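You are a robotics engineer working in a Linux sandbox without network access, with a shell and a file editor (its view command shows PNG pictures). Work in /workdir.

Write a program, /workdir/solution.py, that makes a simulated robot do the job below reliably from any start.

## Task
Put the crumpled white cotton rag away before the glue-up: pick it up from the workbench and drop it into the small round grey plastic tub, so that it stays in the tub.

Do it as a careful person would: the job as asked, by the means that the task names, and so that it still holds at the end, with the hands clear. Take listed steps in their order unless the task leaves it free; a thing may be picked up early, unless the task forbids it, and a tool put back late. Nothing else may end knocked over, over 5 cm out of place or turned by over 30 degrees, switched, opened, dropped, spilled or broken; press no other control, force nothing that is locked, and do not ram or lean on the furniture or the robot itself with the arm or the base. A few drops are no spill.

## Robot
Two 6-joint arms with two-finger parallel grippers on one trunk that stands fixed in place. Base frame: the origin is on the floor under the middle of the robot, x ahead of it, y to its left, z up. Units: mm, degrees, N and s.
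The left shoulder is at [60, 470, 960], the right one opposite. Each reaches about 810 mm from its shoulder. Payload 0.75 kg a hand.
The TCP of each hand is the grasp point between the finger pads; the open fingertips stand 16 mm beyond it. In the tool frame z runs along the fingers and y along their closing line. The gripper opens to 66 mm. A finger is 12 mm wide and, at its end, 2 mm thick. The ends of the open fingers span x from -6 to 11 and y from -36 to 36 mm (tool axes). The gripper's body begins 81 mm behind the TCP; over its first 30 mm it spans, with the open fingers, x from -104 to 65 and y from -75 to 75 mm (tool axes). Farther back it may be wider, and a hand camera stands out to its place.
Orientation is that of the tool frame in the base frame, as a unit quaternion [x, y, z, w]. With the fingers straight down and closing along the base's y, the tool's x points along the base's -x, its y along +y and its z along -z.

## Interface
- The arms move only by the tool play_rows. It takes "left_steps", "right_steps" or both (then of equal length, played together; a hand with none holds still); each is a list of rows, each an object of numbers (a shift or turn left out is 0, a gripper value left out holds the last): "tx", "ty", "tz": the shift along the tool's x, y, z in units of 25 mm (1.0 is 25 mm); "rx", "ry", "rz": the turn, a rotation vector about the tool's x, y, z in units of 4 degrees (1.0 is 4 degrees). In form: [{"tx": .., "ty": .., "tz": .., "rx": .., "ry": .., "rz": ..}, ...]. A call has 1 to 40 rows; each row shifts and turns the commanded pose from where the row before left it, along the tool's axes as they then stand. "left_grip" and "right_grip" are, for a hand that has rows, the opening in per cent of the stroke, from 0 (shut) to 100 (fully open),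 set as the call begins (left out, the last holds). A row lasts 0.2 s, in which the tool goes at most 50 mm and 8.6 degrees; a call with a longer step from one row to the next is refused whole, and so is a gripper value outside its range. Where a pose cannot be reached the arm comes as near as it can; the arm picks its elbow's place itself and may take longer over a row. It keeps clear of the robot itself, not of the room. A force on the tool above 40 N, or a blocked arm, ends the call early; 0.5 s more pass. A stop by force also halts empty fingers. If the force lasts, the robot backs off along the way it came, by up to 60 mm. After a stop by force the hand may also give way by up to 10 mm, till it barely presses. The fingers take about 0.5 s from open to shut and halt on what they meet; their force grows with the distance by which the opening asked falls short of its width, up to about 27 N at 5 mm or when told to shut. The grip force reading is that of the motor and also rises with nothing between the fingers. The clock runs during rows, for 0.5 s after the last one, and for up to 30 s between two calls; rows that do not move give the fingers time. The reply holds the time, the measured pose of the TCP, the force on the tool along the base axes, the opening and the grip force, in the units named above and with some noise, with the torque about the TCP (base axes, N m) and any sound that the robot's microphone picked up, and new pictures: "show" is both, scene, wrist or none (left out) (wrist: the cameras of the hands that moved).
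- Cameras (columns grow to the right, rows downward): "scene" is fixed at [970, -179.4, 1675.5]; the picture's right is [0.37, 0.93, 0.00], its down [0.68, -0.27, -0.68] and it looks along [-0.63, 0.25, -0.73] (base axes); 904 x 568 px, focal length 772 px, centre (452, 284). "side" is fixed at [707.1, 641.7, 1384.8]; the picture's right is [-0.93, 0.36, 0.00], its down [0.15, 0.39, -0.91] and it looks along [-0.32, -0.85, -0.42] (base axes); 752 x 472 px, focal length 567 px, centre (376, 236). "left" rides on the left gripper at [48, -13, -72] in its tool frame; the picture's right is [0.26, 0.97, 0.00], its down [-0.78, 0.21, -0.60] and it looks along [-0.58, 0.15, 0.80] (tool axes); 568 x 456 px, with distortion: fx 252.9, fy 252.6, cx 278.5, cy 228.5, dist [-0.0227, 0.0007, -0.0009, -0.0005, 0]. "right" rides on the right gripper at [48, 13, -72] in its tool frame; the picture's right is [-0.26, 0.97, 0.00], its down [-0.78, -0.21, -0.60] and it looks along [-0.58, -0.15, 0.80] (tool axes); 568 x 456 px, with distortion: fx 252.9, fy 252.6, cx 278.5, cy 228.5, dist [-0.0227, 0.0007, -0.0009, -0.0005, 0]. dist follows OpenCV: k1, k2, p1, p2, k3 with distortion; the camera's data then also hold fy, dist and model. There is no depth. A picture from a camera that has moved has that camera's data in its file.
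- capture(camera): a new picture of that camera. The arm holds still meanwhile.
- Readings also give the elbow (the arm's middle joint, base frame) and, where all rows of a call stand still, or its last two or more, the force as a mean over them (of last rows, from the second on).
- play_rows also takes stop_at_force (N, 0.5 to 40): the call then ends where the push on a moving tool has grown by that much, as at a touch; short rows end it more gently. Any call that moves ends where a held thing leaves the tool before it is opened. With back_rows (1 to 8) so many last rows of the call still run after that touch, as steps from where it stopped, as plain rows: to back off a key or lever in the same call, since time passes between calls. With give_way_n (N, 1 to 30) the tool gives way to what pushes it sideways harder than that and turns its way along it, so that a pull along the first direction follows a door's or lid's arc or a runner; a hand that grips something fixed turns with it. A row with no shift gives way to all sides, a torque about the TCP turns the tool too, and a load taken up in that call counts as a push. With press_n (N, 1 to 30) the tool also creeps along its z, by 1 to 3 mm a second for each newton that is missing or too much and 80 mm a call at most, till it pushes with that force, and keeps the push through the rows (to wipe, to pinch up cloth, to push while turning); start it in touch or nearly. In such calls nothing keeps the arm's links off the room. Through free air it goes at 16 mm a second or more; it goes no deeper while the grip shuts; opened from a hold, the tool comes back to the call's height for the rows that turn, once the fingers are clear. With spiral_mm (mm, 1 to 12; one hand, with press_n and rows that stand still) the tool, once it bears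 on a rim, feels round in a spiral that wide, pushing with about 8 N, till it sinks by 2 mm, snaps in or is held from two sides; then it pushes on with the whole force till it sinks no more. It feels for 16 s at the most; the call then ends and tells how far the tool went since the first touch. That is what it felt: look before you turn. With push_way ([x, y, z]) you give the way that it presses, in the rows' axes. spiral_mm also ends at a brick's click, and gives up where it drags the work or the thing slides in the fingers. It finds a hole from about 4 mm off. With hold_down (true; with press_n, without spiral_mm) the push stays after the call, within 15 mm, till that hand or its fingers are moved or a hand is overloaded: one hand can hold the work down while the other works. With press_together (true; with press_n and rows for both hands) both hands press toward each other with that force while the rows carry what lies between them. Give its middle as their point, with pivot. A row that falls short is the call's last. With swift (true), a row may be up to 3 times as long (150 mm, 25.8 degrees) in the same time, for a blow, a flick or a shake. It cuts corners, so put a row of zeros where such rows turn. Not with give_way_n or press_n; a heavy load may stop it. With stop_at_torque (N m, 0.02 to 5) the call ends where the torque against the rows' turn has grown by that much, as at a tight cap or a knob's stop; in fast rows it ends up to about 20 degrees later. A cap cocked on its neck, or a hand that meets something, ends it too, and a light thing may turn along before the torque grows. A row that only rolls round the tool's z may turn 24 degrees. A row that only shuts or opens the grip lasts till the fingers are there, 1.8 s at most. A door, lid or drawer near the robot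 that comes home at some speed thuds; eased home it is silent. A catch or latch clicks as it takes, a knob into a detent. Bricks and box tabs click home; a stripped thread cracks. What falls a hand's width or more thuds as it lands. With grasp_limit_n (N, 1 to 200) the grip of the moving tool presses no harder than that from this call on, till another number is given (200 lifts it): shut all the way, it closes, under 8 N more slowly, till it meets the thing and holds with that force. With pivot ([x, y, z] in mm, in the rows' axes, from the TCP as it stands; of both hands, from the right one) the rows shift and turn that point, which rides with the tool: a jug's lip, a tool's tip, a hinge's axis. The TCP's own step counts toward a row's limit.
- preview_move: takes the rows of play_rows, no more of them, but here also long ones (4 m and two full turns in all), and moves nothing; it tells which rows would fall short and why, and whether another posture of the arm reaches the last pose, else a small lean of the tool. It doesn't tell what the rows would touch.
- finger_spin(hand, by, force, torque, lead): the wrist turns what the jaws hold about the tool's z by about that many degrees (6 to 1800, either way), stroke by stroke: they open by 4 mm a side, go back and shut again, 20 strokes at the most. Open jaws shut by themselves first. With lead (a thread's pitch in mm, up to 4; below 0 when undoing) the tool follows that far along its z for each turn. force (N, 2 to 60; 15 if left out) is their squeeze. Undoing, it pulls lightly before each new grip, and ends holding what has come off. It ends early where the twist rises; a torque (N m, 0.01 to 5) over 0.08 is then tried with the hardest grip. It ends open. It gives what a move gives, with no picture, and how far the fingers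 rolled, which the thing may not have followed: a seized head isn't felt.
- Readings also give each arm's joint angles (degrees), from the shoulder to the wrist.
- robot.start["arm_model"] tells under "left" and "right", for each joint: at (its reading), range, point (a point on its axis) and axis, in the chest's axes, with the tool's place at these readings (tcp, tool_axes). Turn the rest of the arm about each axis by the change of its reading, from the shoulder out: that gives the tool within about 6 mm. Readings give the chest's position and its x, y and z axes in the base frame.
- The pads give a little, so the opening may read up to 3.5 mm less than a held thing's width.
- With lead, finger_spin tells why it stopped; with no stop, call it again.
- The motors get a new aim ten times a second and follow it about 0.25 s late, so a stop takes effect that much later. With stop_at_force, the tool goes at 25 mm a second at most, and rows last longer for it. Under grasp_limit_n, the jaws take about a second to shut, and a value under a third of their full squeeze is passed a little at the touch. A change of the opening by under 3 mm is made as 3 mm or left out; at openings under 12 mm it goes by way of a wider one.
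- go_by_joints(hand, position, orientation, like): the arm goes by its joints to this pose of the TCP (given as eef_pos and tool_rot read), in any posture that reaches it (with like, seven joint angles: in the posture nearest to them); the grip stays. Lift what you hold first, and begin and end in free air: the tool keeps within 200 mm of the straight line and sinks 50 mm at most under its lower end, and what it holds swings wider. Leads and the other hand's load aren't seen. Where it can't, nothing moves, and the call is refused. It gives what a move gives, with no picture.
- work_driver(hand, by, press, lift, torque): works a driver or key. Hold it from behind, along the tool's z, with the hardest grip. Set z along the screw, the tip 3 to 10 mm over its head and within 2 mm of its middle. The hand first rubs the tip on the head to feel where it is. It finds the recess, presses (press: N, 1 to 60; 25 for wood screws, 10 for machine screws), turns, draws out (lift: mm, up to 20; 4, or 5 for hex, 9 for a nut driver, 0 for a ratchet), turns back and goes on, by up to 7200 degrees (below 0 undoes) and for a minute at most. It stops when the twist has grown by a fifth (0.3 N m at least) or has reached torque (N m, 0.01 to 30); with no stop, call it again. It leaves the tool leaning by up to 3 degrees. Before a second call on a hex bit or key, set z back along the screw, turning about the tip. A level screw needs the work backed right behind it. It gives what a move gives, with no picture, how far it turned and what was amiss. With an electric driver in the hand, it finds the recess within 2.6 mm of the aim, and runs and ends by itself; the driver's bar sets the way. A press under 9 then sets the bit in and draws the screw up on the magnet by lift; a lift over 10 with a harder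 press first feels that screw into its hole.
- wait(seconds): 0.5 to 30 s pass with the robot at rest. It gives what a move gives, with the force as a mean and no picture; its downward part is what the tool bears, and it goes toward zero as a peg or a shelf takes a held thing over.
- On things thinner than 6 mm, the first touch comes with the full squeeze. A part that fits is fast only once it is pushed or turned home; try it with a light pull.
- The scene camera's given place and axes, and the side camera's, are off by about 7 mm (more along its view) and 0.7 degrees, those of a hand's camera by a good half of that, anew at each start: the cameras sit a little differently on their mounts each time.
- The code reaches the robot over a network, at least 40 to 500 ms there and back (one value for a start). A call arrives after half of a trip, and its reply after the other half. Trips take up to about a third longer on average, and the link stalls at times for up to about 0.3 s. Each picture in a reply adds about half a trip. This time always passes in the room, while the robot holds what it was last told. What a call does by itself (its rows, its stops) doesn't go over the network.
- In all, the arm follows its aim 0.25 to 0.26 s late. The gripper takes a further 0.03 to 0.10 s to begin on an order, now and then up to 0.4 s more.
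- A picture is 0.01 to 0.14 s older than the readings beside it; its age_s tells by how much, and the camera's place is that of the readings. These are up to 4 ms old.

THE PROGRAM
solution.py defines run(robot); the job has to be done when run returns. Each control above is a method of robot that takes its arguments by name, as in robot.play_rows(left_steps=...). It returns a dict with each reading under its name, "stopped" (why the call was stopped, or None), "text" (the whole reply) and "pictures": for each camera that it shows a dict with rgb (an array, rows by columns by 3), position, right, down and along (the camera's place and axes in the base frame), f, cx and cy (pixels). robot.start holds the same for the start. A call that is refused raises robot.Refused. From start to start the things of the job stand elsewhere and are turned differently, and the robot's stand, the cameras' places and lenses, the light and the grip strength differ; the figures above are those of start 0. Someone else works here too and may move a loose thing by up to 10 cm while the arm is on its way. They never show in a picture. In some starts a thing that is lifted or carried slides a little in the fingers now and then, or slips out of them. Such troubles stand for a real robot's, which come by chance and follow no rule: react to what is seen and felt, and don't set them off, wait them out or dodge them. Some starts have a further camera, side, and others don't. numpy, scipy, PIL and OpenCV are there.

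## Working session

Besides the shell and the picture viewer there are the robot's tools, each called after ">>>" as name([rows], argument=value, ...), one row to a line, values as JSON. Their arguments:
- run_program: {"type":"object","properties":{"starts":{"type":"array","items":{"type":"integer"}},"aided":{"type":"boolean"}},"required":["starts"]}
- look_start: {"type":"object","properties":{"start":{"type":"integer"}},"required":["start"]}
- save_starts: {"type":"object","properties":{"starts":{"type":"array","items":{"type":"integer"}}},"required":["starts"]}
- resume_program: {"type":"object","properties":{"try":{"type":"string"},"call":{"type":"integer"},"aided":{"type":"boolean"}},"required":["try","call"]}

Start 0 reads:
time: 0.0
left_eef_pos: [267.8, 112.6, 1151.7]
left_tool_rot: [0.001, 1.0, 0.005, -0.003]
left_wrist_force: [0.1, 0.2, 1.0]
left_torque: [-0.01, 0.02, 0.01]
left_width: 66.0
left_grip_force: 0.1
left_joint angles: [59.8, 16.2, 0.0, 50.3, 0.0, 114.2, 59.7]
left_elbow: [131.0, 348.1, 1232.1]
right_eef_pos: [269.3, -107.8, 1151.4]
right_tool_rot: [0.0, 1.0, -0.005, -0.002]
right_wrist_force: [-0.6, 0.3, -0.8]
right_torque: [0.02, -0.03, 0.04]
right_width: 66.0
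right_grip_force: 0.1
right_joint angles: [60.0, 17.5, 0.0, 48.3, -0.1, 114.8, 59.9]
right_elbow: [133.1, -343.0, 1228.0]
chest position: [-0.2, 0.0, 960.1]
chest axes: [[1.0, -0.0004, 0.0], [0.0004, 1.0, 0.0], [0.0, 0.0, 1.0]]
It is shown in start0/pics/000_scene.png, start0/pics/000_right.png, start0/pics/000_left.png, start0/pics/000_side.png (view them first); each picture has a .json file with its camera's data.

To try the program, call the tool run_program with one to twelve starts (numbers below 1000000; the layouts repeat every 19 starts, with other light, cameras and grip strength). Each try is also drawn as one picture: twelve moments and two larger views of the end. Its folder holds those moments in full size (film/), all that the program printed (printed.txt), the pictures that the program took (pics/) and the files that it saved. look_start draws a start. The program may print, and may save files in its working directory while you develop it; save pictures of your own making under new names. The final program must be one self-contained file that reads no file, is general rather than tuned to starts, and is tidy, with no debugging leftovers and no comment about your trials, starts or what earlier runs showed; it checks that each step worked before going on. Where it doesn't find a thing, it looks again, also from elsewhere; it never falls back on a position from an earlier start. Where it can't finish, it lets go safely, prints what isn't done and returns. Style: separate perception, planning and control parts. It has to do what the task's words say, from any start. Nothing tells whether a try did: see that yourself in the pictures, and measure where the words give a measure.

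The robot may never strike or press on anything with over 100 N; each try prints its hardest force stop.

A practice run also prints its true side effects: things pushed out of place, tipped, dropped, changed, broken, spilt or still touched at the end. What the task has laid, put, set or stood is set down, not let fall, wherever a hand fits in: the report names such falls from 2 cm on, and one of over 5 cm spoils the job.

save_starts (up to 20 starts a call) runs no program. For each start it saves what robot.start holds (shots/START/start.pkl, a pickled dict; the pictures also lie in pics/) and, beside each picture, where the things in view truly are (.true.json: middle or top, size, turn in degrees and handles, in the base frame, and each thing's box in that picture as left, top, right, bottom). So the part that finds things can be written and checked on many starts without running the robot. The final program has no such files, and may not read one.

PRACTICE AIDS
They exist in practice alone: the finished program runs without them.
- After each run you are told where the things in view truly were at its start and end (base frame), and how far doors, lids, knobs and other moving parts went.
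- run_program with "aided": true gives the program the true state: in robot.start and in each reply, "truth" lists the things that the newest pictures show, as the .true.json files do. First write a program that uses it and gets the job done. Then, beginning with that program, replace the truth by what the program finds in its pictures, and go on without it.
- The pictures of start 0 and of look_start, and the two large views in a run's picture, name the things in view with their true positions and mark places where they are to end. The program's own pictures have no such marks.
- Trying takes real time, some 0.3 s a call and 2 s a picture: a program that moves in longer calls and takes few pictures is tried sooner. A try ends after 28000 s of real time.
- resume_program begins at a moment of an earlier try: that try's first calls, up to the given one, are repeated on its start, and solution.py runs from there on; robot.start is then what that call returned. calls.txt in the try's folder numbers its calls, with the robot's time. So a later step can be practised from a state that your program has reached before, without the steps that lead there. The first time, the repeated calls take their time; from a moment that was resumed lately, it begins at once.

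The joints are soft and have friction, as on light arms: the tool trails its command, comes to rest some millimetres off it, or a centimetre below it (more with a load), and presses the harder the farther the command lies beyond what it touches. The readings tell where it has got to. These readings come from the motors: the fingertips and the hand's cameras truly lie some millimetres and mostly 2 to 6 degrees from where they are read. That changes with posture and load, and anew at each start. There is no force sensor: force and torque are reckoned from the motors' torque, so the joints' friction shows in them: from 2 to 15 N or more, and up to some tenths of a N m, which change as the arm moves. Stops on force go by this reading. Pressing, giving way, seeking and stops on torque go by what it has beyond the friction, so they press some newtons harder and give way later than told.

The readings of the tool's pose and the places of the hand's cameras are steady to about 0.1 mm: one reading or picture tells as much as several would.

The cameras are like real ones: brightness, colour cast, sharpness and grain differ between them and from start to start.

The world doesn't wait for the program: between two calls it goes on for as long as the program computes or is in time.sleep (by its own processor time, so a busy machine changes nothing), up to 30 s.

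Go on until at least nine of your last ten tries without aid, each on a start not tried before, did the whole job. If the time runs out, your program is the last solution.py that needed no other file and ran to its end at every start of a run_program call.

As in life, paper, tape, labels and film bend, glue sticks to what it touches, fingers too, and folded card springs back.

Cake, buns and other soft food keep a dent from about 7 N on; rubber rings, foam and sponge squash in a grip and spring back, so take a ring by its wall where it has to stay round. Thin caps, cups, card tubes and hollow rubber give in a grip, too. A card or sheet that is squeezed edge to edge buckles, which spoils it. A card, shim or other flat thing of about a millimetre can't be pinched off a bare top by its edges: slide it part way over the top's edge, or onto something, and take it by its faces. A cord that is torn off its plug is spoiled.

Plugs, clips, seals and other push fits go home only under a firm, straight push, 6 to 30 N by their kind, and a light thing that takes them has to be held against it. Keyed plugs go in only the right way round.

```bash
cd /workdir; ls -laR . | head -50; for f in start0/pics/*.json; do echo $f; cat $f; echo; done; nproc; python3 -c "import cv2, numpy, scipy; print(cv2.__version__, numpy.__version__, scipy.__version__)"
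```

```text
.:
total 16
drwxr-xr-x  4 agent agent 4096 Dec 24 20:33 .
drwxr-xr-x 22 root  root  4096 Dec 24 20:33 ..
drwxr-xr-x  2 agent agent 4096 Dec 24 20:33 pics
drwxr-xr-x  3 agent agent 4096 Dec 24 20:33 start0

./pics:
total 8
drwxr-xr-x 2 agent agent 4096 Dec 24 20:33 .
drwxr-xr-x 4 agent agent 4096 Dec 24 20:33 ..

./start0:
total 12
drwxr-xr-x 3 agent agent 4096 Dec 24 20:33 .
drwxr-xr-x 4 agent agent 4096 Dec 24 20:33 ..
drwxr-xr-x 2 agent agent 4096 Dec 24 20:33 pics

./start0/pics:
total 1784
drwxr-xr-x 2 agent agent   4096 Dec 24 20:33 .
drwxr-xr-x 3 agent agent   4096 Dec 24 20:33 ..
-rw-r--r-- 1 agent agent    274 Jan  1  1970 000_left.json
-rw-r--r-- 1 agent agent 286022 Jan  1  1970 000_left.png
-rw-r--r-- 1 agent agent    277 Jan  1  1970 000_right.json
-rw-r--r-- 1 agent agent 377116 Jan  1  1970 000_right.png
-rw-r--r-- 1 agent agent    196 Jan  1  1970 000_scene.json
-rw-r--r-- 1 agent agent 582830 Jan  1  1970 000_scene.png
-rw-r--r-- 1 agent agent    193 Jan  1  1970 000_side.json
-rw-r--r-- 1 agent agent 546564 Jan  1  1970 000_side.png
start0/pics/000_left.json
{"position": [220.7, 99.5, 1224.2], "right": [-0.2564, 0.9665, 0.0113], "down": [0.7794, 0.1998, 0.5939], "along": [0.5717, 0.161, -0.8045], "f": 252.9, "cx": 278.5, "cy": 228.5, "fy": 252.6, "dist": [-0.0227, 0.0007, -0.0009, -0.0005, 0], "model": "radial", "age_s": 0.028}
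start0/pics/000_right.json
{"position": [221.7, -94.3, 1223.8], "right": [0.2545, 0.967, -0.0115], "down": [0.7789, -0.1979, 0.5951], "along": [0.5732, -0.1604, -0.8036], "f": 252.9, "cx": 278.5, "cy": 228.5, "fy": 252.6, "dist": [-0.0227, 0.0007, -0.0009, -0.0005, 0], "model": "radial", "age_s": 0.044}
start0/pics/000_scene.json
{"position": [970.0, -179.4, 1675.5], "right": [0.3737, 0.9276, 0.0], "down": [0.6817, -0.2746, -0.6782], "along": [-0.6291, 0.2534, -0.7349], "f": 772.2, "cx": 452.0, "cy": 284.0, "age_s": 0.085}
start0/pics/000_side.json
{"position": [707.1, 641.7, 1384.8], "right": [-0.9345, 0.356, 0.0], "down": [0.1499, 0.3934, -0.9071], "along": [-0.323, -0.8476, -0.421], "f": 566.6, "cx": 376.0, "cy": 236.0, "age_s": 0.061}
2
4.12.0 2.3.5 1.16.1
```

View /workdir/start0/pics/000_scene.png

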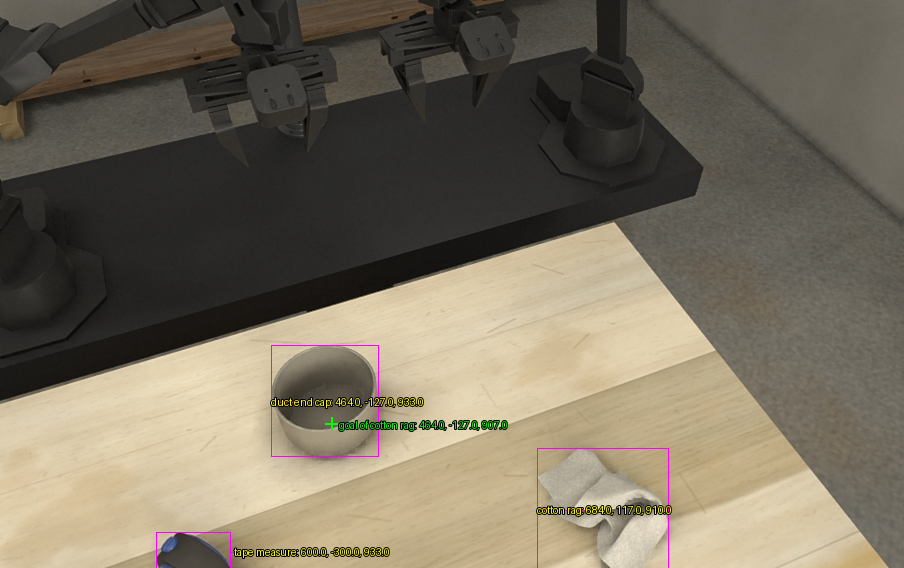

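View /workdir/start0/pics/000_right.png

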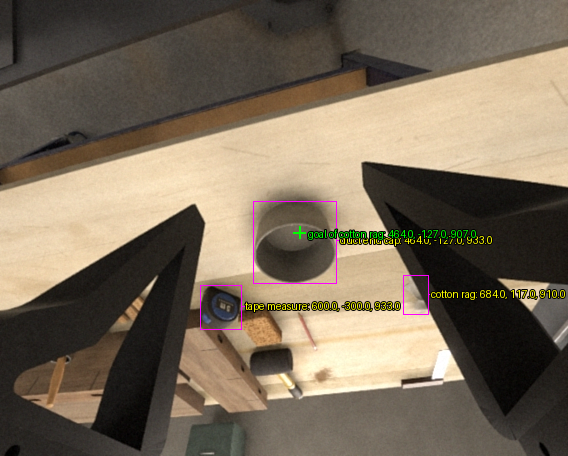

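View /workdir/start0/pics/000_left.png

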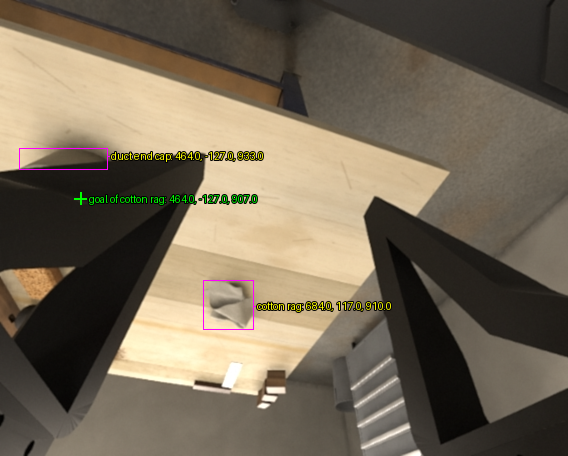

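View /workdir/start0/pics/000_side.png

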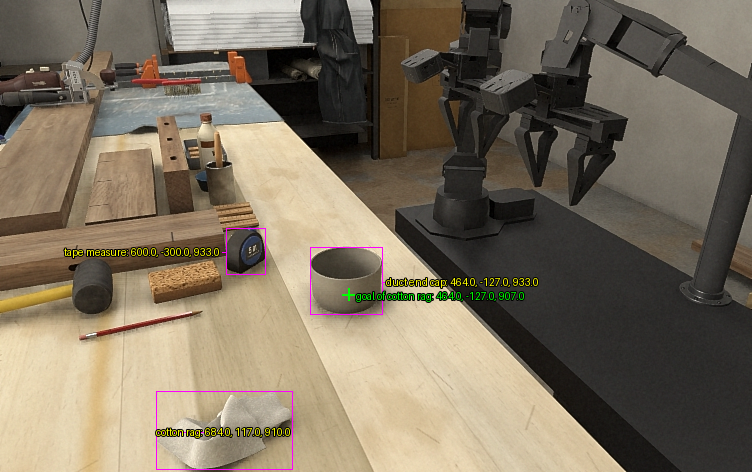

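>>> save_starts(starts=[0,1,2,3,4,5,6,7,8,9,10,11,12,13,14,15,16,17,18,19])

```text
shots/0: start.pkl, pics/000_scene.true.json, pics/000_right.true.json, pics/000_left.true.json, pics/000_side.true.json
shots/1: start.pkl, pics/000_scene.true.json, pics/000_right.true.json, pics/000_left.true.json, pics/000_side.true.json
shots/2: start.pkl, pics/000_scene.true.json, pics/000_right.true.json, pics/000_left.true.json, pics/000_side.true.json
shots/3: start.pkl, pics/000_scene.true.json, pics/000_right.true.json, pics/000_left.true.json, pics/000_side.true.json
shots/4: start.pkl, pics/000_scene.true.json, pics/000_right.true.json, pics/000_left.true.json, pics/000_side.true.json
shots/5: start.pkl, pics/000_scene.true.json, pics/000_right.true.json, pics/000_left.true.json, pics/000_side.true.json
shots/6: start.pkl, pics/000_scene.true.json, pics/000_right.true.json, pics/000_left.true.json, pics/000_side.true.json
shots/7: start.pkl, pics/000_scene.true.json, pics/000_right.true.json, pics/000_left.true.json, pics/000_side.true.json
shots/8: start.pkl, pics/000_scene.true.json, pics/000_right.true.json, pics/000_left.true.json, pics/000_side.true.json
shots/9: start.pkl, pics/000_scene.true.json, pics/000_right.true.json, pics/000_left.true.json, pics/000_side.true.json
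shots/10: start.pkl, pics/000_scene.true.json, pics/000_right.true.json, pics/000_left.true.json, pics/000_side.true.json
shots/11: start.pkl, pics/000_scene.true.json, pics/000_right.true.json, pics/000_left.true.json, pics/000_side.true.json
shots/12: start.pkl, pics/000_scene.true.json, pics/000_right.true.json, pics/000_left.true.json, pics/000_side.true.json
shots/13: start.pkl, pics/000_scene.true.json, pics/000_right.true.json, pics/000_left.true.json, pics/000_side.true.json
shots/14: start.pkl, pics/000_scene.true.json, pics/000_right.true.json, pics/000_left.true.json, pics/000_side.true.json
shots/15: start.pkl, pics/000_scene.true.json, pics/000_right.true.json, pics/000_left.true.json, pics/000_side.true.json
shots/16: start.pkl, pics/000_scene.true.json, pics/000_right.true.json, pics/000_left.true.json, pics/000_side.true.json
shots/17: start.pkl, pics/000_scene.true.json, pics/000_right.true.json, pics/000_left.true.json, pics/000_side.true.json
shots/18: start.pkl, pics/000_scene.true.json, pics/000_right.true.json, pics/000_left.true.json, pics/000_side.true.json
shots/19: start.pkl, pics/000_scene.true.json, pics/000_right.true.json, pics/000_left.true.json, pics/000_side.true.json
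```

```bash
cd /workdir; ls shots/0/pics; for f in shots/0/pics/*.true.json; do echo $f; cat $f; echo; done; python3 -c "
import pickle
s=pickle.load(open('shots/0/start.pkl','rb'))
for k,v in s.items():
    if k=='pictures':
        for c,p in v.items(): print(c,{a:(b.shape if a=='rgb' else b) for a,b in p.items()})
    else: print(k,':',v)
"
```

```text
000_left.json
000_left.png
000_left.true.json
000_right.json
000_right.png
000_right.true.json
000_scene.json
000_scene.png
000_scene.true.json
000_side.json
000_side.png
000_side.true.json
shots/0/pics/000_left.true.json
{"time_s": 0.0, "things": [{"name": "cotton rag", "centre": [684.0, 117.0, 910.0], "corners": [[625.0, 62.0, 903.0], [767.0, 98.0, 901.0], [726.0, 163.0, 909.0], [616.0, 126.0, 906.0]], "top_z": 939.0, "own_corners": [[767.0, 98.0, 901.0], [660.0, 55.0, 901.0], [625.0, 62.0, 903.0], [651.0, 153.0, 901.0]], "lies_open": 0.44, "box": [203, 280, 253, 329]}, {"name": "duct end cap", "centre": [464.0, -127.0, 933.0], "size": [116.0, 113.0, 65.0], "yaw": 42.0, "tilt": 0, "foot_top_z": [900.0, 965.0], "box": [19, 148, 107, 169]}, {"name": "tape measure", "centre": [600.0, -300.0, 933.0], "size": [72.0, 32.0, 67.0], "yaw": -140.0, "tilt": 1, "foot_top_z": [900.0, 967.0]}]}
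shots/0/pics/000_right.true.json
{"time_s": 0.0, "things": [{"name": "cotton rag", "centre": [684.0, 117.0, 910.0], "corners": [[625.0, 62.0, 903.0], [767.0, 98.0, 901.0], [726.0, 163.0, 909.0], [616.0, 126.0, 906.0]], "top_z": 939.0, "own_corners": [[767.0, 98.0, 901.0], [660.0, 55.0, 901.0], [625.0, 62.0, 903.0], [651.0, 153.0, 901.0]], "lies_open": 0.44, "box": [403, 275, 428, 314]}, {"name": "duct end cap", "centre": [464.0, -127.0, 933.0], "size": [116.0, 113.0, 65.0], "yaw": 42.0, "tilt": 0, "foot_top_z": [900.0, 965.0], "box": [253, 201, 336, 283]}, {"name": "tape measure", "centre": [600.0, -300.0, 933.0], "size": [72.0, 32.0, 67.0], "yaw": -140.0, "tilt": 1, "foot_top_z": [900.0, 967.0], "box": [200, 285, 241, 329]}]}
shots/0/pics/000_scene.true.json
{"time_s": 0.0, "things": [{"name": "cotton rag", "centre": [684.0, 117.0, 910.0], "corners": [[625.0, 62.0, 903.0], [767.0, 98.0, 901.0], [726.0, 163.0, 909.0], [616.0, 126.0, 906.0]], "top_z": 939.0, "own_corners": [[767.0, 98.0, 901.0], [660.0, 55.0, 901.0], [625.0, 62.0, 903.0], [651.0, 153.0, 901.0]], "lies_open": 0.44, "box": [537, 448, 668, 568]}, {"name": "duct end cap", "centre": [464.0, -127.0, 933.0], "size": [116.0, 113.0, 65.0], "yaw": 42.0, "tilt": 0, "foot_top_z": [900.0, 965.0], "box": [271, 345, 378, 456]}, {"name": "tape measure", "centre": [600.0, -300.0, 933.0], "size": [72.0, 32.0, 67.0], "yaw": -140.0, "tilt": 1, "foot_top_z": [900.0, 967.0], "box": [156, 532, 230, 568]}]}
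shots/0/pics/000_side.true.json
{"time_s": 0.0, "things": [{"name": "cotton rag", "centre": [684.0, 117.0, 910.0], "corners": [[625.0, 62.0, 903.0], [767.0, 98.0, 901.0], [726.0, 163.0, 909.0], [616.0, 126.0, 906.0]], "top_z": 939.0, "own_corners": [[767.0, 98.0, 901.0], [660.0, 55.0, 901.0], [625.0, 62.0, 903.0], [651.0, 153.0, 901.0]], "lies_open": 0.44, "box": [156, 391, 292, 469]}, {"name": "duct end cap", "centre": [464.0, -127.0, 933.0], "size": [116.0, 113.0, 65.0], "yaw": 42.0, "tilt": 0, "foot_top_z": [900.0, 965.0], "box": [310, 247, 382, 314]}, {"name": "tape measure", "centre": [600.0, -300.0, 933.0], "size": [72.0, 32.0, 67.0], "yaw": -140.0, "tilt": 1, "foot_top_z": [900.0, 967.0], "box": [226, 228, 265, 274]}]}
stopped : None
text : time: 0.0
left_eef_pos: [267.8, 112.6, 1151.7]
left_tool_rot: [0.001, 1.0, 0.005, -0.003]
left_wrist_force: [0.1, 0.2, 1.0]
left_torque: [-0.01, 0.02, 0.01]
left_width: 66.0
left_grip_force: 0.1
left_joint angles: [59.8, 16.2, 0.0, 50.3, 0.0, 114.2, 59.7]
left_elbow: [131.0, 348.1, 1232.1]
right_eef_pos: [269.3, -107.8, 1151.4]
right_tool_rot: [0.0, 1.0, -0.005, -0.002]
right_wrist_force: [-0.6, 0.3, -0.8]
right_torque: [0.02, -0.03, 0.04]
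right_width: 66.0
right_grip_force: 0.1
right_joint angles: [60.0, 17.5, 0.0, 48.3, -0.1, 114.8, 59.9]
right_elbow: [133.1, -343.0, 1228.0]
chest position: [-0.2, 0.0, 960.1]
chest axes: [[1.0, -0.0004, 0.0], [0.0004, 1.0, 0.0], [0.0, 0.0, 1.0]]
time : 0.0
left_eef_pos : [267.8, 112.6, 1151.7]
left_tool_rot : [0.001, 1.0, 0.005, -0.003]
left_wrist_force : [0.1, 0.2, 1.0]
left_torque : [-0.01, 0.02, 0.01]
left_width : 66.0
left_grip_force : 0.1
left_joint angles : [59.8, 16.2, 0.0, 50.3, 0.0, 114.2, 59.7]
left_elbow : [131.0, 348.1, 1232.1]
right_eef_pos : [269.3, -107.8, 1151.4]
right_tool_rot : [0.0, 1.0, -0.005, -0.002]
right_wrist_force : [-0.6, 0.3, -0.8]
right_torque : [0.02, -0.03, 0.04]
right_width : 66.0
right_grip_force : 0.1
right_joint angles : [60.0, 17.5, 0.0, 48.3, -0.1, 114.8, 59.9]
right_elbow : [133.1, -343.0, 1228.0]
chest position : [-0.2, 0.0, 960.1]
chest axes : [[1.0, -0.0004, 0.0], [0.0004, 1.0, 0.0], [0.0, 0.0, 1.0]]
scene {'position': array([ 970. , -179.4, 1675.5]), 'right': array([0.3737, 0.9276, 0.    ]), 'down': array([ 0.6817, -0.2746, -0.6782]), 'along': array([-0.6291,  0.2534, -0.7349]), 'f': 772.2, 'cx': 452.0, 'cy': 284.0, 'age_s': 0.085, 'rgb': (568, 904, 3)}
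right {'position': array([ 221.7,  -94.3, 1223.8]), 'right': array([ 0.2545,  0.967 , -0.0115]), 'down': array([ 0.7789, -0.1979,  0.5951]), 'along': array([ 0.5732, -0.1604, -0.8036]), 'f': 252.9, 'cx': 278.5, 'cy': 228.5, 'fy': 252.6, 'dist': array([-0.0227,  0.0007, -0.0009, -0.0005,  0.    ]), 'model': 'radial', 'age_s': 0.044, 'rgb': (456, 568, 3)}
left {'position': array([ 220.7,   99.5, 1224.2]), 'right': array([-0.2564,  0.9665,  0.0113]), 'down': array([0.7794, 0.1998, 0.5939]), 'along': array([ 0.5717,  0.161 , -0.8045]), 'f': 252.9, 'cx': 278.5, 'cy': 228.5, 'fy': 252.6, 'dist': array([-0.0227,  0.0007, -0.0009, -0.0005,  0.    ]), 'model': 'radial', 'age_s': 0.028, 'rgb': (456, 568, 3)}
side {'position': array([ 707.1,  641.7, 1384.8]), 'right': array([-0.9345,  0.356 ,  0.    ]), 'down': array([ 0.1499,  0.3934, -0.9071]), 'along': array([-0.323 , -0.8476, -0.421 ]), 'f': 566.6, 'cx': 376.0, 'cy': 236.0, 'age_s': 0.061, 'rgb': (472, 752, 3)}
arm_model : {'left': {'at': [59.83, 16.15, 0.0, 50.31, 0.0, 114.22, 59.75], 'range': [[-175.0, 175.0], [-104.0, 70.0], [0.0, 0.0], [2.0, 178.0], [-175.0, 175.0], [-105.0, 126.0], [-175.0, 175.0]], 'point': [[60.0, 470.0, -48.0], [60.0, 470.0, 0.0], [60.0, 470.0, 0.0], [130.7, 348.4, 271.6], [222.8, 189.9, 351.5], [268.9, 110.6, 391.4], [268.2, 111.7, 286.7]], 'axis': [[0.0, 0.0, -1.0], [0.8646, 0.5025, 0.0], [0.0, 0.0, 0.0], [0.8646, 0.5025, 0.0], [-0.4607, 0.7926, -0.3995], [0.8646, 0.5025, -0.0001], [0.006, -0.0102, 0.9999]], 'slides': [False, False, False, False, False, False, False], 'tcp': [267.8, 112.6, 191.7], 'tool_axes': [[-1.0, 0.0007, 0.0052], [0.0008, 0.9999, 0.0102], [-0.0052, 0.0102, -0.9999]]}, 'right': {'at': [60.03, 17.52, 0.0, 48.31, -0.09, 114.82, 59.91], 'range': [[-175.0, 175.0], [-104.0, 70.0], [0.0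, 0.0], [2.0, 178.0], [-175.0, 175.0], [-105.0, 126.0], [-175.0, 175.0]], 'point': [[60.0, -470.0, -48.1], [60.0, -470.0, 0.0], [60.0, -470.0, 0.0], [133.5, -342.6, 268.1], [224.7, -184.5, 350.0], [270.2, -105.5, 390.9], [269.8, -106.6, 286.2]], 'axis': [[0.0, 0.0, 1.0], [-0.8663, 0.4996, 0.0], [0.0, 0.0, 0.0], [-0.8663, 0.4996, 0.0], [0.4558, 0.7904, 0.4093], [-0.8659, 0.5001, -0.0014], [-0.0045, -0.0106, -0.9999]], 'slides': [False, False, False, False, False, False, False], 'tcp': [269.4, -107.6, 191.2], 'tool_axes': [[-1.0, -0.0006, 0.0037], [-0.0007, 0.9999, -0.0106], [-0.0037, -0.0106, -0.9999]]}}
```

```bash
cd /workdir; python3 -c "
import pickle,json,glob
for i in range(20):
    s=pickle.load(open(f'shots/{i}/start.pkl','rb'))
    th={}
    for f in glob.glob(f'shots/{i}/pics/*.true.json'):
        d=json.load(open(f))
        d=d if isinstance(d,list) else d.get('things',d)
        for t in d: th[t['name']]=t
    print(i,list(s['pictures']),s['left_eef_pos'],s['right_eef_pos'],s['chest position'],s['pictures']['scene']['position'])
    for n,t in th.items(): print('    ',{k:v for k,v in t.items() if k!='box'})
"
```

```text
0 ['scene', 'right', 'left', 'side'] [267.8, 112.6, 1151.7] [269.3, -107.8, 1151.4] [-0.2, 0.0, 960.1] [ 970.  -179.4 1675.5]
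     {'name': 'cotton rag', 'centre': [684.0, 117.0, 910.0], 'corners': [[625.0, 62.0, 903.0], [767.0, 98.0, 901.0], [726.0, 163.0, 909.0], [616.0, 126.0, 906.0]], 'top_z': 939.0, 'own_corners': [[767.0, 98.0, 901.0], [660.0, 55.0, 901.0], [625.0, 62.0, 903.0], [651.0, 153.0, 901.0]], 'lies_open': 0.44}
     {'name': 'duct end cap', 'centre': [464.0, -127.0, 933.0], 'size': [116.0, 113.0, 65.0], 'yaw': 42.0, 'tilt': 0, 'foot_top_z': [900.0, 965.0]}
     {'name': 'tape measure', 'centre': [600.0, -300.0, 933.0], 'size': [72.0, 32.0, 67.0], 'yaw': -140.0, 'tilt': 1, 'foot_top_z': [900.0, 967.0]}
1 ['scene', 'right', 'left', 'side'] [306.7, 178.1, 1151.5] [300.5, -470.0, 1158.2] [0.0, -0.0, 960.2] [ 899.  -761.9 1577.2]
     {'name': 'cotton rag', 'centre': [734.0, 167.0, 910.0], 'corners': [[675.0, 113.0, 903.0], [817.0, 148.0, 901.0], [776.0, 214.0, 909.0], [666.0, 177.0, 906.0]], 'top_z': 939.0, 'own_corners': [[817.0, 148.0, 901.0], [710.0, 106.0, 901.0], [675.0, 113.0, 903.0], [701.0, 203.0, 901.0]], 'lies_open': 0.44}
     {'name': 'duct end cap', 'centre': [513.0, -15.0, 933.0], 'size': [116.0, 113.0, 65.0], 'yaw': -80.0, 'tilt': 0, 'foot_top_z': [900.0, 965.0]}
     {'name': 'glue brush', 'centre': [650.0, -570.0, 993.0], 'size': [23.0, 16.0, 192.0], 'yaw': 179.0, 'tilt': 25, 'foot_top_z': [902.0, 1083.0]}
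     {'name': 'beech tenon', 'centre': [638.0, -529.0, 906.0], 'size': [12.0, 26.0, 80.0], 'yaw': -27.0, 'tilt': 90, 'foot_top_z': [900.0, 912.0]}
     {'name': 'brush tin', 'centre': [650.0, -590.0, 945.0], 'size': [60.0, 60.0, 90.0], 'yaw': -180.0, 'tilt': 0, 'foot_top_z': [900.0, 990.0]}
2 ['scene', 'right', 'left', 'side'] [259.1, 131.1, 1152.0] [276.1, -89.5, 1150.5] [-0.1, -0.1, 959.9] [1054.4 -195.6 1548.4]
     {'name': 'cotton rag', 'centre': [684.0, 117.0, 910.0], 'corners': [[625.0, 63.0, 903.0], [767.0, 98.0, 901.0], [726.0, 164.0, 909.0], [616.0, 127.0, 906.0]], 'top_z': 939.0, 'own_corners': [[767.0, 98.0, 901.0], [660.0, 56.0, 901.0], [625.0, 63.0, 903.0], [651.0, 153.0, 901.0]], 'lies_open': 0.44}
     {'name': 'duct end cap', 'centre': [450.0, -104.0, 933.0], 'size': [116.0, 113.0, 65.0], 'yaw': 178.0, 'tilt': 0, 'foot_top_z': [900.0, 965.0]}
     {'name': 'tape measure', 'centre': [600.0, -300.0, 933.0], 'size': [72.0, 32.0, 67.0], 'yaw': -140.0, 'tilt': 1, 'foot_top_z': [900.0, 967.0]}
3 ['scene', 'right', 'left', 'side'] [258.2, 133.0, 1151.3] [277.2, -86.4, 1151.5] [0.1, -0.0, 959.9] [ 747.8  581.  1996.3]
     {'name': 'cotton rag', 'centre': [684.0, 117.0, 910.0], 'corners': [[625.0, 63.0, 903.0], [767.0, 98.0, 901.0], [726.0, 164.0, 909.0], [616.0, 127.0, 906.0]], 'top_z': 939.0, 'own_corners': [[767.0, 98.0, 901.0], [660.0, 56.0, 901.0], [625.0, 63.0, 903.0], [651.0, 153.0, 901.0]], 'lies_open': 0.44}
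     {'name': 'duct end cap', 'centre': [515.0, -73.0, 933.0], 'size': [116.0, 113.0, 65.0], 'yaw': 174.0, 'tilt': 0, 'foot_top_z': [900.0, 965.0]}
4 ['scene', 'right', 'left', 'side'] [266.7, 114.6, 1151.6] [260.5, -127.8, 1152.0] [-0.0, 0.1, 959.9] [ 943.2 -283.1 1664.3]
     {'name': 'cotton rag', 'centre': [684.0, 117.0, 910.0], 'corners': [[625.0, 63.0, 903.0], [767.0, 98.0, 901.0], [726.0, 164.0, 909.0], [616.0, 127.0, 906.0]], 'top_z': 939.0, 'own_corners': [[767.0, 98.0, 901.0], [660.0, 56.0, 901.0], [625.0, 63.0, 903.0], [651.0, 153.0, 901.0]], 'lies_open': 0.44}
     {'name': 'duct end cap', 'centre': [425.0, -146.0, 933.0], 'size': [116.0, 113.0, 65.0], 'yaw': 175.0, 'tilt': 0, 'foot_top_z': [900.0, 965.0]}
     {'name': 'tape measure', 'centre': [600.0, -300.0, 933.0], 'size': [72.0, 32.0, 67.0], 'yaw': -140.0, 'tilt': 1, 'foot_top_z': [900.0, 967.0]}
5 ['scene', 'right', 'left', 'side'] [257.1, 133.4, 1151.8] [262.2, -123.5, 1151.8] [-0.3, 0.2, 960.1] [1016.5  709.7 1827.5]
     {'name': 'cotton rag', 'centre': [734.0, 167.0, 910.0], 'corners': [[675.0, 113.0, 903.0], [817.0, 148.0, 901.0], [776.0, 214.0, 909.0], [666.0, 177.0, 906.0]], 'top_z': 939.0, 'own_corners': [[817.0, 148.0, 901.0], [710.0, 106.0, 901.0], [675.0, 113.0, 903.0], [701.0, 203.0, 901.0]], 'lies_open': 0.44}
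     {'name': 'duct end cap', 'centre': [503.0, -101.0, 933.0], 'size': [116.0, 113.0, 65.0], 'yaw': -118.0, 'tilt': 0, 'foot_top_z': [900.0, 965.0]}
6 ['scene', 'right', 'left', 'side'] [261.1, 126.8, 1151.4] [269.9, -105.6, 1151.3] [-0.1, -0.1, 960.0] [ 993.7  108.3 1610.6]
     {'name': 'cotton rag', 'centre': [684.0, 67.0, 910.0], 'corners': [[625.0, 12.0, 903.0], [767.0, 48.0, 901.0], [726.0, 113.0, 909.0], [616.0, 76.0, 906.0]], 'top_z': 939.0, 'own_corners': [[767.0, 48.0, 901.0], [660.0, 5.0, 901.0], [625.0, 12.0, 903.0], [651.0, 103.0, 901.0]], 'lies_open': 0.44}
     {'name': 'duct end cap', 'centre': [583.0, -62.0, 933.0], 'size': [116.0, 113.0, 65.0], 'yaw': -98.0, 'tilt': 0, 'foot_top_z': [900.0, 965.0]}
7 ['scene', 'right', 'left', 'side'] [269.5, 107.0, 1151.5] [269.8, -107.1, 1151.3] [-0.2, 0.1, 960.0] [ 824.1  540.5 1537.5]
     {'name': 'cotton rag', 'centre': [684.0, 167.0, 910.0], 'corners': [[625.0, 113.0, 903.0], [767.0, 148.0, 901.0], [726.0, 214.0, 909.0], [616.0, 177.0, 906.0]], 'top_z': 939.0, 'own_corners': [[767.0, 148.0, 901.0], [660.0, 106.0, 901.0], [625.0, 113.0, 903.0], [651.0, 203.0, 901.0]], 'lies_open': 0.44}
     {'name': 'duct end cap', 'centre': [437.0, -113.0, 933.0], 'size': [116.0, 113.0, 65.0], 'yaw': -30.0, 'tilt': 0, 'foot_top_z': [900.0, 965.0]}
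     {'name': 'tape measure', 'centre': [600.0, -250.0, 933.0], 'size': [72.0, 32.0, 67.0], 'yaw': -140.0, 'tilt': 1, 'foot_top_z': [900.0, 967.0]}
8 ['scene', 'right', 'left', 'side'] [260.2, 129.3, 1151.6] [267.9, -111.7, 1151.2] [0.1, -0.0, 959.9] [ 863.8  510.4 1485.9]
     {'name': 'cotton rag', 'centre': [684.0, 117.0, 910.0], 'corners': [[625.0, 62.0, 903.0], [767.0, 98.0, 901.0], [726.0, 163.0, 909.0], [616.0, 126.0, 906.0]], 'top_z': 939.0, 'own_corners': [[767.0, 98.0, 901.0], [660.0, 55.0, 901.0], [625.0, 62.0, 903.0], [651.0, 153.0, 901.0]], 'lies_open': 0.44}
     {'name': 'duct end cap', 'centre': [469.0, -97.0, 933.0], 'size': [116.0, 113.0, 65.0], 'yaw': -160.0, 'tilt': 0, 'foot_top_z': [900.0, 965.0]}
     {'name': 'tape measure', 'centre': [600.0, -300.0, 933.0], 'size': [72.0, 32.0, 67.0], 'yaw': -140.0, 'tilt': 1, 'foot_top_z': [900.0, 967.0]}
9 ['scene', 'right', 'left', 'side'] [256.2, 135.3, 1151.6] [281.6, -71.7, 1150.6] [-0.0, -0.1, 959.8] [ 984.2  761.  1814.3]
     {'name': 'cotton rag', 'centre': [734.0, 167.0, 910.0], 'corners': [[675.0, 113.0, 903.0], [817.0, 148.0, 901.0], [776.0, 214.0, 909.0], [666.0, 177.0, 906.0]], 'top_z': 939.0, 'own_corners': [[817.0, 148.0, 901.0], [710.0, 106.0, 901.0], [675.0, 113.0, 903.0], [701.0, 203.0, 901.0]], 'lies_open': 0.44}
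     {'name': 'duct end cap', 'centre': [508.0, -5.0, 933.0], 'size': [116.0, 113.0, 65.0], 'yaw': 105.0, 'tilt': 0, 'foot_top_z': [900.0, 965.0]}
10 ['scene', 'right', 'left', 'side'] [306.3, 179.2, 1151.4] [274.2, -95.9, 1150.7] [-0.1, 0.0, 960.1] [ 774.2  597.5 1548.4]
     {'name': 'cotton rag', 'centre': [734.0, 167.0, 910.0], 'corners': [[675.0, 112.0, 903.0], [817.0, 148.0, 901.0], [776.0, 213.0, 909.0], [666.0, 176.0, 906.0]], 'top_z': 939.0, 'own_corners': [[817.0, 148.0, 901.0], [710.0, 105.0, 901.0], [675.0, 112.0, 903.0], [701.0, 203.0, 901.0]], 'lies_open': 0.44}
     {'name': 'duct end cap', 'centre': [531.0, -47.0, 933.0], 'size': [116.0, 113.0, 65.0], 'yaw': 157.0, 'tilt': 0, 'foot_top_z': [900.0, 965.0]}
11 ['scene', 'right', 'left', 'side'] [287.6, 208.0, 1152.4] [300.8, -469.9, 1158.2] [-0.0, -0.0, 960.1] [ 807.6 -802.4 1577.5]
     {'name': 'cotton rag', 'centre': [684.0, 217.0, 910.0], 'corners': [[625.0, 163.0, 903.0], [767.0, 198.0, 901.0], [726.0, 264.0, 909.0], [616.0, 227.0, 906.0]], 'top_z': 939.0, 'own_corners': [[767.0, 198.0, 901.0], [660.0, 156.0, 901.0], [625.0, 163.0, 903.0], [651.0, 253.0, 901.0]], 'lies_open': 0.44}
     {'name': 'duct end cap', 'centre': [463.0, -32.0, 933.0], 'size': [116.0, 113.0, 65.0], 'yaw': -91.0, 'tilt': 0, 'foot_top_z': [900.0, 965.0]}
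     {'name': 'glue brush', 'centre': [600.0, -520.0, 993.0], 'size': [23.0, 16.0, 192.0], 'yaw': 179.0, 'tilt': 25, 'foot_top_z': [902.0, 1083.0]}
     {'name': 'brush tin', 'centre': [600.0, -540.0, 945.0], 'size': [60.0, 60.0, 90.0], 'yaw': -180.0, 'tilt': 0, 'foot_top_z': [900.0, 990.0]}
     {'name': 'beech tenon', 'centre': [588.0, -373.0, 906.0], 'size': [12.0, 26.0, 80.0], 'yaw': 93.0, 'tilt': 90, 'foot_top_z': [900.0, 912.0]}
     {'name': 'glue dish', 'centre': [605.0, -645.0, 916.0], 'size': [90.0, 88.0, 33.0], 'yaw': 180.0, 'tilt': 0, 'foot_top_z': [900.0, 933.0]}
12 ['scene', 'right', 'left', 'side'] [269.1, 109.2, 1151.2] [266.8, -115.0, 1151.6] [-0.0, -0.1, 960.0] [ 884.6  320.9 1646.4]
     {'name': 'cotton rag', 'centre': [684.0, 117.0, 910.0], 'corners': [[625.0, 63.0, 903.0], [767.0, 98.0, 901.0], [726.0, 164.0, 909.0], [616.0, 127.0, 906.0]], 'top_z': 939.0, 'own_corners': [[767.0, 98.0, 901.0], [660.0, 56.0, 901.0], [625.0, 63.0, 903.0], [651.0, 153.0, 901.0]], 'lies_open': 0.44}
     {'name': 'duct end cap', 'centre': [468.0, -50.0, 933.0], 'size': [116.0, 113.0, 65.0], 'yaw': 87.0, 'tilt': 0, 'foot_top_z': [900.0, 965.0]}
     {'name': 'tape measure', 'centre': [600.0, -300.0, 933.0], 'size': [72.0, 32.0, 67.0], 'yaw': -140.0, 'tilt': 1, 'foot_top_z': [900.0, 967.0]}
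13 ['scene', 'right', 'left', 'side'] [307.8, 176.4, 1151.4] [276.9, -86.9, 1151.1] [0.0, 0.1, 959.9] [ 942.6 -250.2 1703.6]
     {'name': 'cotton rag', 'centre': [734.0, 167.0, 910.0], 'corners': [[675.0, 113.0, 903.0], [817.0, 148.0, 901.0], [776.0, 214.0, 909.0], [666.0, 177.0, 906.0]], 'top_z': 939.0, 'own_corners': [[817.0, 148.0, 901.0], [710.0, 106.0, 901.0], [675.0, 113.0, 903.0], [701.0, 203.0, 901.0]], 'lies_open': 0.44}
     {'name': 'duct end cap', 'centre': [501.0, -116.0, 933.0], 'size': [116.0, 113.0, 65.0], 'yaw': -178.0, 'tilt': 0, 'foot_top_z': [900.0, 965.0]}
14 ['scene', 'right', 'left', 'side'] [265.8, 116.8, 1151.2] [276.1, -89.1, 1151.5] [0.1, -0.0, 960.1] [ 968.3 -348.2 1553.5]
     {'name': 'cotton rag', 'centre': [684.0, 167.0, 910.0], 'corners': [[625.0, 113.0, 903.0], [767.0, 148.0, 901.0], [726.0, 214.0, 909.0], [616.0, 177.0, 906.0]], 'top_z': 939.0, 'own_corners': [[767.0, 148.0, 901.0], [660.0, 106.0, 901.0], [625.0, 113.0, 903.0], [651.0, 203.0, 901.0]], 'lies_open': 0.44}
     {'name': 'duct end cap', 'centre': [397.0, -52.0, 933.0], 'size': [116.0, 113.0, 65.0], 'yaw': -160.0, 'tilt': 0, 'foot_top_z': [900.0, 965.0]}
     {'name': 'tape measure', 'centre': [600.0, -250.0, 933.0], 'size': [72.0, 32.0, 67.0], 'yaw': -140.0, 'tilt': 1, 'foot_top_z': [900.0, 967.0]}
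15 ['scene', 'right', 'left', 'side'] [259.4, 130.5, 1151.6] [278.3, -82.3, 1151.7] [0.0, -0.1, 959.9] [ 676.2  549.8 1622.3]
     {'name': 'cotton rag', 'centre': [684.0, 167.0, 910.0], 'corners': [[625.0, 113.0, 903.0], [767.0, 148.0, 901.0], [726.0, 214.0, 909.0], [616.0, 177.0, 906.0]], 'top_z': 939.0, 'own_corners': [[767.0, 148.0, 901.0], [660.0, 106.0, 901.0], [625.0, 113.0, 903.0], [651.0, 203.0, 901.0]], 'lies_open': 0.44}
     {'name': 'duct end cap', 'centre': [446.0, -104.0, 933.0], 'size': [116.0, 113.0, 65.0], 'yaw': 50.0, 'tilt': 0, 'foot_top_z': [900.0, 965.0]}
     {'name': 'tape measure', 'centre': [600.0, -250.0, 933.0], 'size': [72.0, 32.0, 67.0], 'yaw': -140.0, 'tilt': 1, 'foot_top_z': [900.0, 967.0]}
16 ['scene', 'right', 'left', 'side'] [267.4, 112.8, 1151.7] [265.2, -118.3, 1151.6] [-0.0, -0.0, 959.9] [1221.9  549.  1644.6]
     {'name': 'cotton rag', 'centre': [684.0, 67.0, 910.0], 'corners': [[625.0, 12.0, 903.0], [767.0, 48.0, 901.0], [726.0, 113.0, 909.0], [616.0, 76.0, 906.0]], 'top_z': 939.0, 'own_corners': [[767.0, 48.0, 901.0], [660.0, 5.0, 901.0], [625.0, 12.0, 903.0], [651.0, 103.0, 901.0]], 'lies_open': 0.44}
     {'name': 'duct end cap', 'centre': [408.0, -145.0, 933.0], 'size': [116.0, 113.0, 65.0], 'yaw': 39.0, 'tilt': 0, 'foot_top_z': [900.0, 965.0]}
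17 ['scene', 'right', 'left', 'side'] [257.4, 133.8, 1151.6] [300.6, -470.1, 1158.3] [0.2, -0.1, 959.8] [1112.1  280.1 1566.1]
     {'name': 'cotton rag', 'centre': [684.0, 217.0, 910.0], 'corners': [[625.0, 163.0, 903.0], [767.0, 198.0, 901.0], [726.0, 264.0, 909.0], [616.0, 227.0, 906.0]], 'top_z': 939.0, 'own_corners': [[767.0, 198.0, 901.0], [660.0, 156.0, 901.0], [625.0, 163.0, 903.0], [651.0, 253.0, 901.0]], 'lies_open': 0.44}
     {'name': 'duct end cap', 'centre': [539.0, -76.0, 933.0], 'size': [116.0, 113.0, 65.0], 'yaw': 85.0, 'tilt': 0, 'foot_top_z': [900.0, 965.0]}
     {'name': 'glue brush', 'centre': [600.0, -520.0, 993.0], 'size': [23.0, 16.0, 192.0], 'yaw': 179.0, 'tilt': 25, 'foot_top_z': [902.0, 1083.0]}
     {'name': 'brush tin', 'centre': [600.0, -540.0, 945.0], 'size': [60.0, 60.0, 90.0], 'yaw': -180.0, 'tilt': 0, 'foot_top_z': [900.0, 990.0]}
     {'name': 'beech tenon', 'centre': [588.0, -373.0, 906.0], 'size': [12.0, 26.0, 80.0], 'yaw': 93.0, 'tilt': 90, 'foot_top_z': [900.0, 912.0]}
     {'name': 'glue bottle cap', 'centre': [600.0, -745.0, 1053.0], 'size': [28.0, 28.0, 16.0], 'yaw': -110.0, 'tilt': 0, 'foot_top_z': [1045.0, 1061.0]}
     {'name': 'glue dish', 'centre': [605.0, -645.0, 916.0], 'size': [90.0, 88.0, 33.0], 'yaw': 180.0, 'tilt': 0, 'foot_top_z': [900.0, 933.0]}
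     {'name': 'glue bottle', 'centre': [600.0, -745.0, 979.0], 'size': [58.0, 58.0, 158.0], 'yaw': -110.0, 'tilt': 0, 'foot_top_z': [900.0, 1058.0]}
18 ['scene', 'right', 'left', 'side'] [301.2, 187.4, 1152.2] [300.5, -469.8, 1158.2] [-0.0, -0.1, 960.0] [1003.4 -274.5 1724. ]
     {'name': 'cotton rag', 'centre': [684.0, 117.0, 910.0], 'corners': [[625.0, 63.0, 903.0], [767.0, 98.0, 901.0], [726.0, 164.0, 909.0], [616.0, 127.0, 906.0]], 'top_z': 939.0, 'own_corners': [[767.0, 98.0, 901.0], [660.0, 56.0, 901.0], [625.0, 63.0, 903.0], [651.0, 153.0, 901.0]], 'lies_open': 0.44}
     {'name': 'duct end cap', 'centre': [487.0, 39.0, 933.0], 'size': [116.0, 113.0, 65.0], 'yaw': 38.0, 'tilt': 0, 'foot_top_z': [900.0, 965.0]}
     {'name': 'glue brush', 'centre': [600.0, -620.0, 993.0], 'size': [23.0, 16.0, 192.0], 'yaw': 179.0, 'tilt': 25, 'foot_top_z': [902.0, 1083.0]}
     {'name': 'beech tenon', 'centre': [588.0, -579.0, 906.0], 'size': [12.0, 26.0, 80.0], 'yaw': -27.0, 'tilt': 90, 'foot_top_z': [900.0, 912.0]}
     {'name': 'brush tin', 'centre': [600.0, -640.0, 945.0], 'size': [60.0, 60.0, 90.0], 'yaw': -180.0, 'tilt': 0, 'foot_top_z': [900.0, 990.0]}
     {'name': 'tape measure', 'centre': [600.0, -300.0, 933.0], 'size': [72.0, 32.0, 67.0], 'yaw': -140.0, 'tilt': 1, 'foot_top_z': [900.0, 967.0]}
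19 ['scene', 'right', 'left', 'side'] [271.7, 102.7, 1151.6] [258.8, -130.9, 1151.3] [-0.0, -0.0, 960.1] [ 770.7  458.8 1613.3]
     {'name': 'cotton rag', 'centre': [684.0, 117.0, 910.0], 'corners': [[625.0, 63.0, 903.0], [767.0, 98.0, 901.0], [726.0, 164.0, 909.0], [616.0, 127.0, 906.0]], 'top_z': 939.0, 'own_corners': [[767.0, 98.0, 901.0], [660.0, 56.0, 901.0], [625.0, 63.0, 903.0], [651.0, 153.0, 901.0]], 'lies_open': 0.44}
     {'name': 'duct end cap', 'centre': [464.0, -127.0, 933.0], 'size': [116.0, 113.0, 65.0], 'yaw': 42.0, 'tilt': 0, 'foot_top_z': [900.0, 965.0]}
     {'name': 'tape measure', 'centre': [600.0, -300.0, 933.0], 'size': [72.0, 32.0, 67.0], 'yaw': -140.0, 'tilt': 1, 'foot_top_z': [900.0, 967.0]}
```

```bash
cd /workdir; mkdir -p dev; cat > dev/montage.py <<'E'
import pickle,cv2,numpy as np,sys
def mont(ims,cols,w):
    out=[]
    h=None
    for n,im in ims:
        h=h or int(im.shape[0]*w/im.shape[1])
        t=cv2.resize(im,(w,h),interpolation=cv2.INTER_AREA).copy()
        cv2.putText(t,str(n),(4,18),0,0.6,(255,0,0),2)
        out.append(t)
    while len(out)%cols: out.append(np.zeros_like(out[0]))
    return np.vstack([np.hstack(out[i:i+cols]) for i in range(0,len(out),cols)])
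if __name__=='__main__':
    for cam,cols,w in [('scene',4,480),('side',4,480),('left',5,380),('right',5,380)]:
        ims=[]
        for i in range(20):
            s=pickle.load(open(f'shots/{i}/start.pkl','rb'))
            if cam in s['pictures']: ims.append((i,s['pictures'][cam]['rgb']))
        cv2.imwrite(f'dev/m_{cam}.png',mont(ims,cols,w)[...,::-1])
E
python3 dev/montage.py
```

```text
(no output)
```

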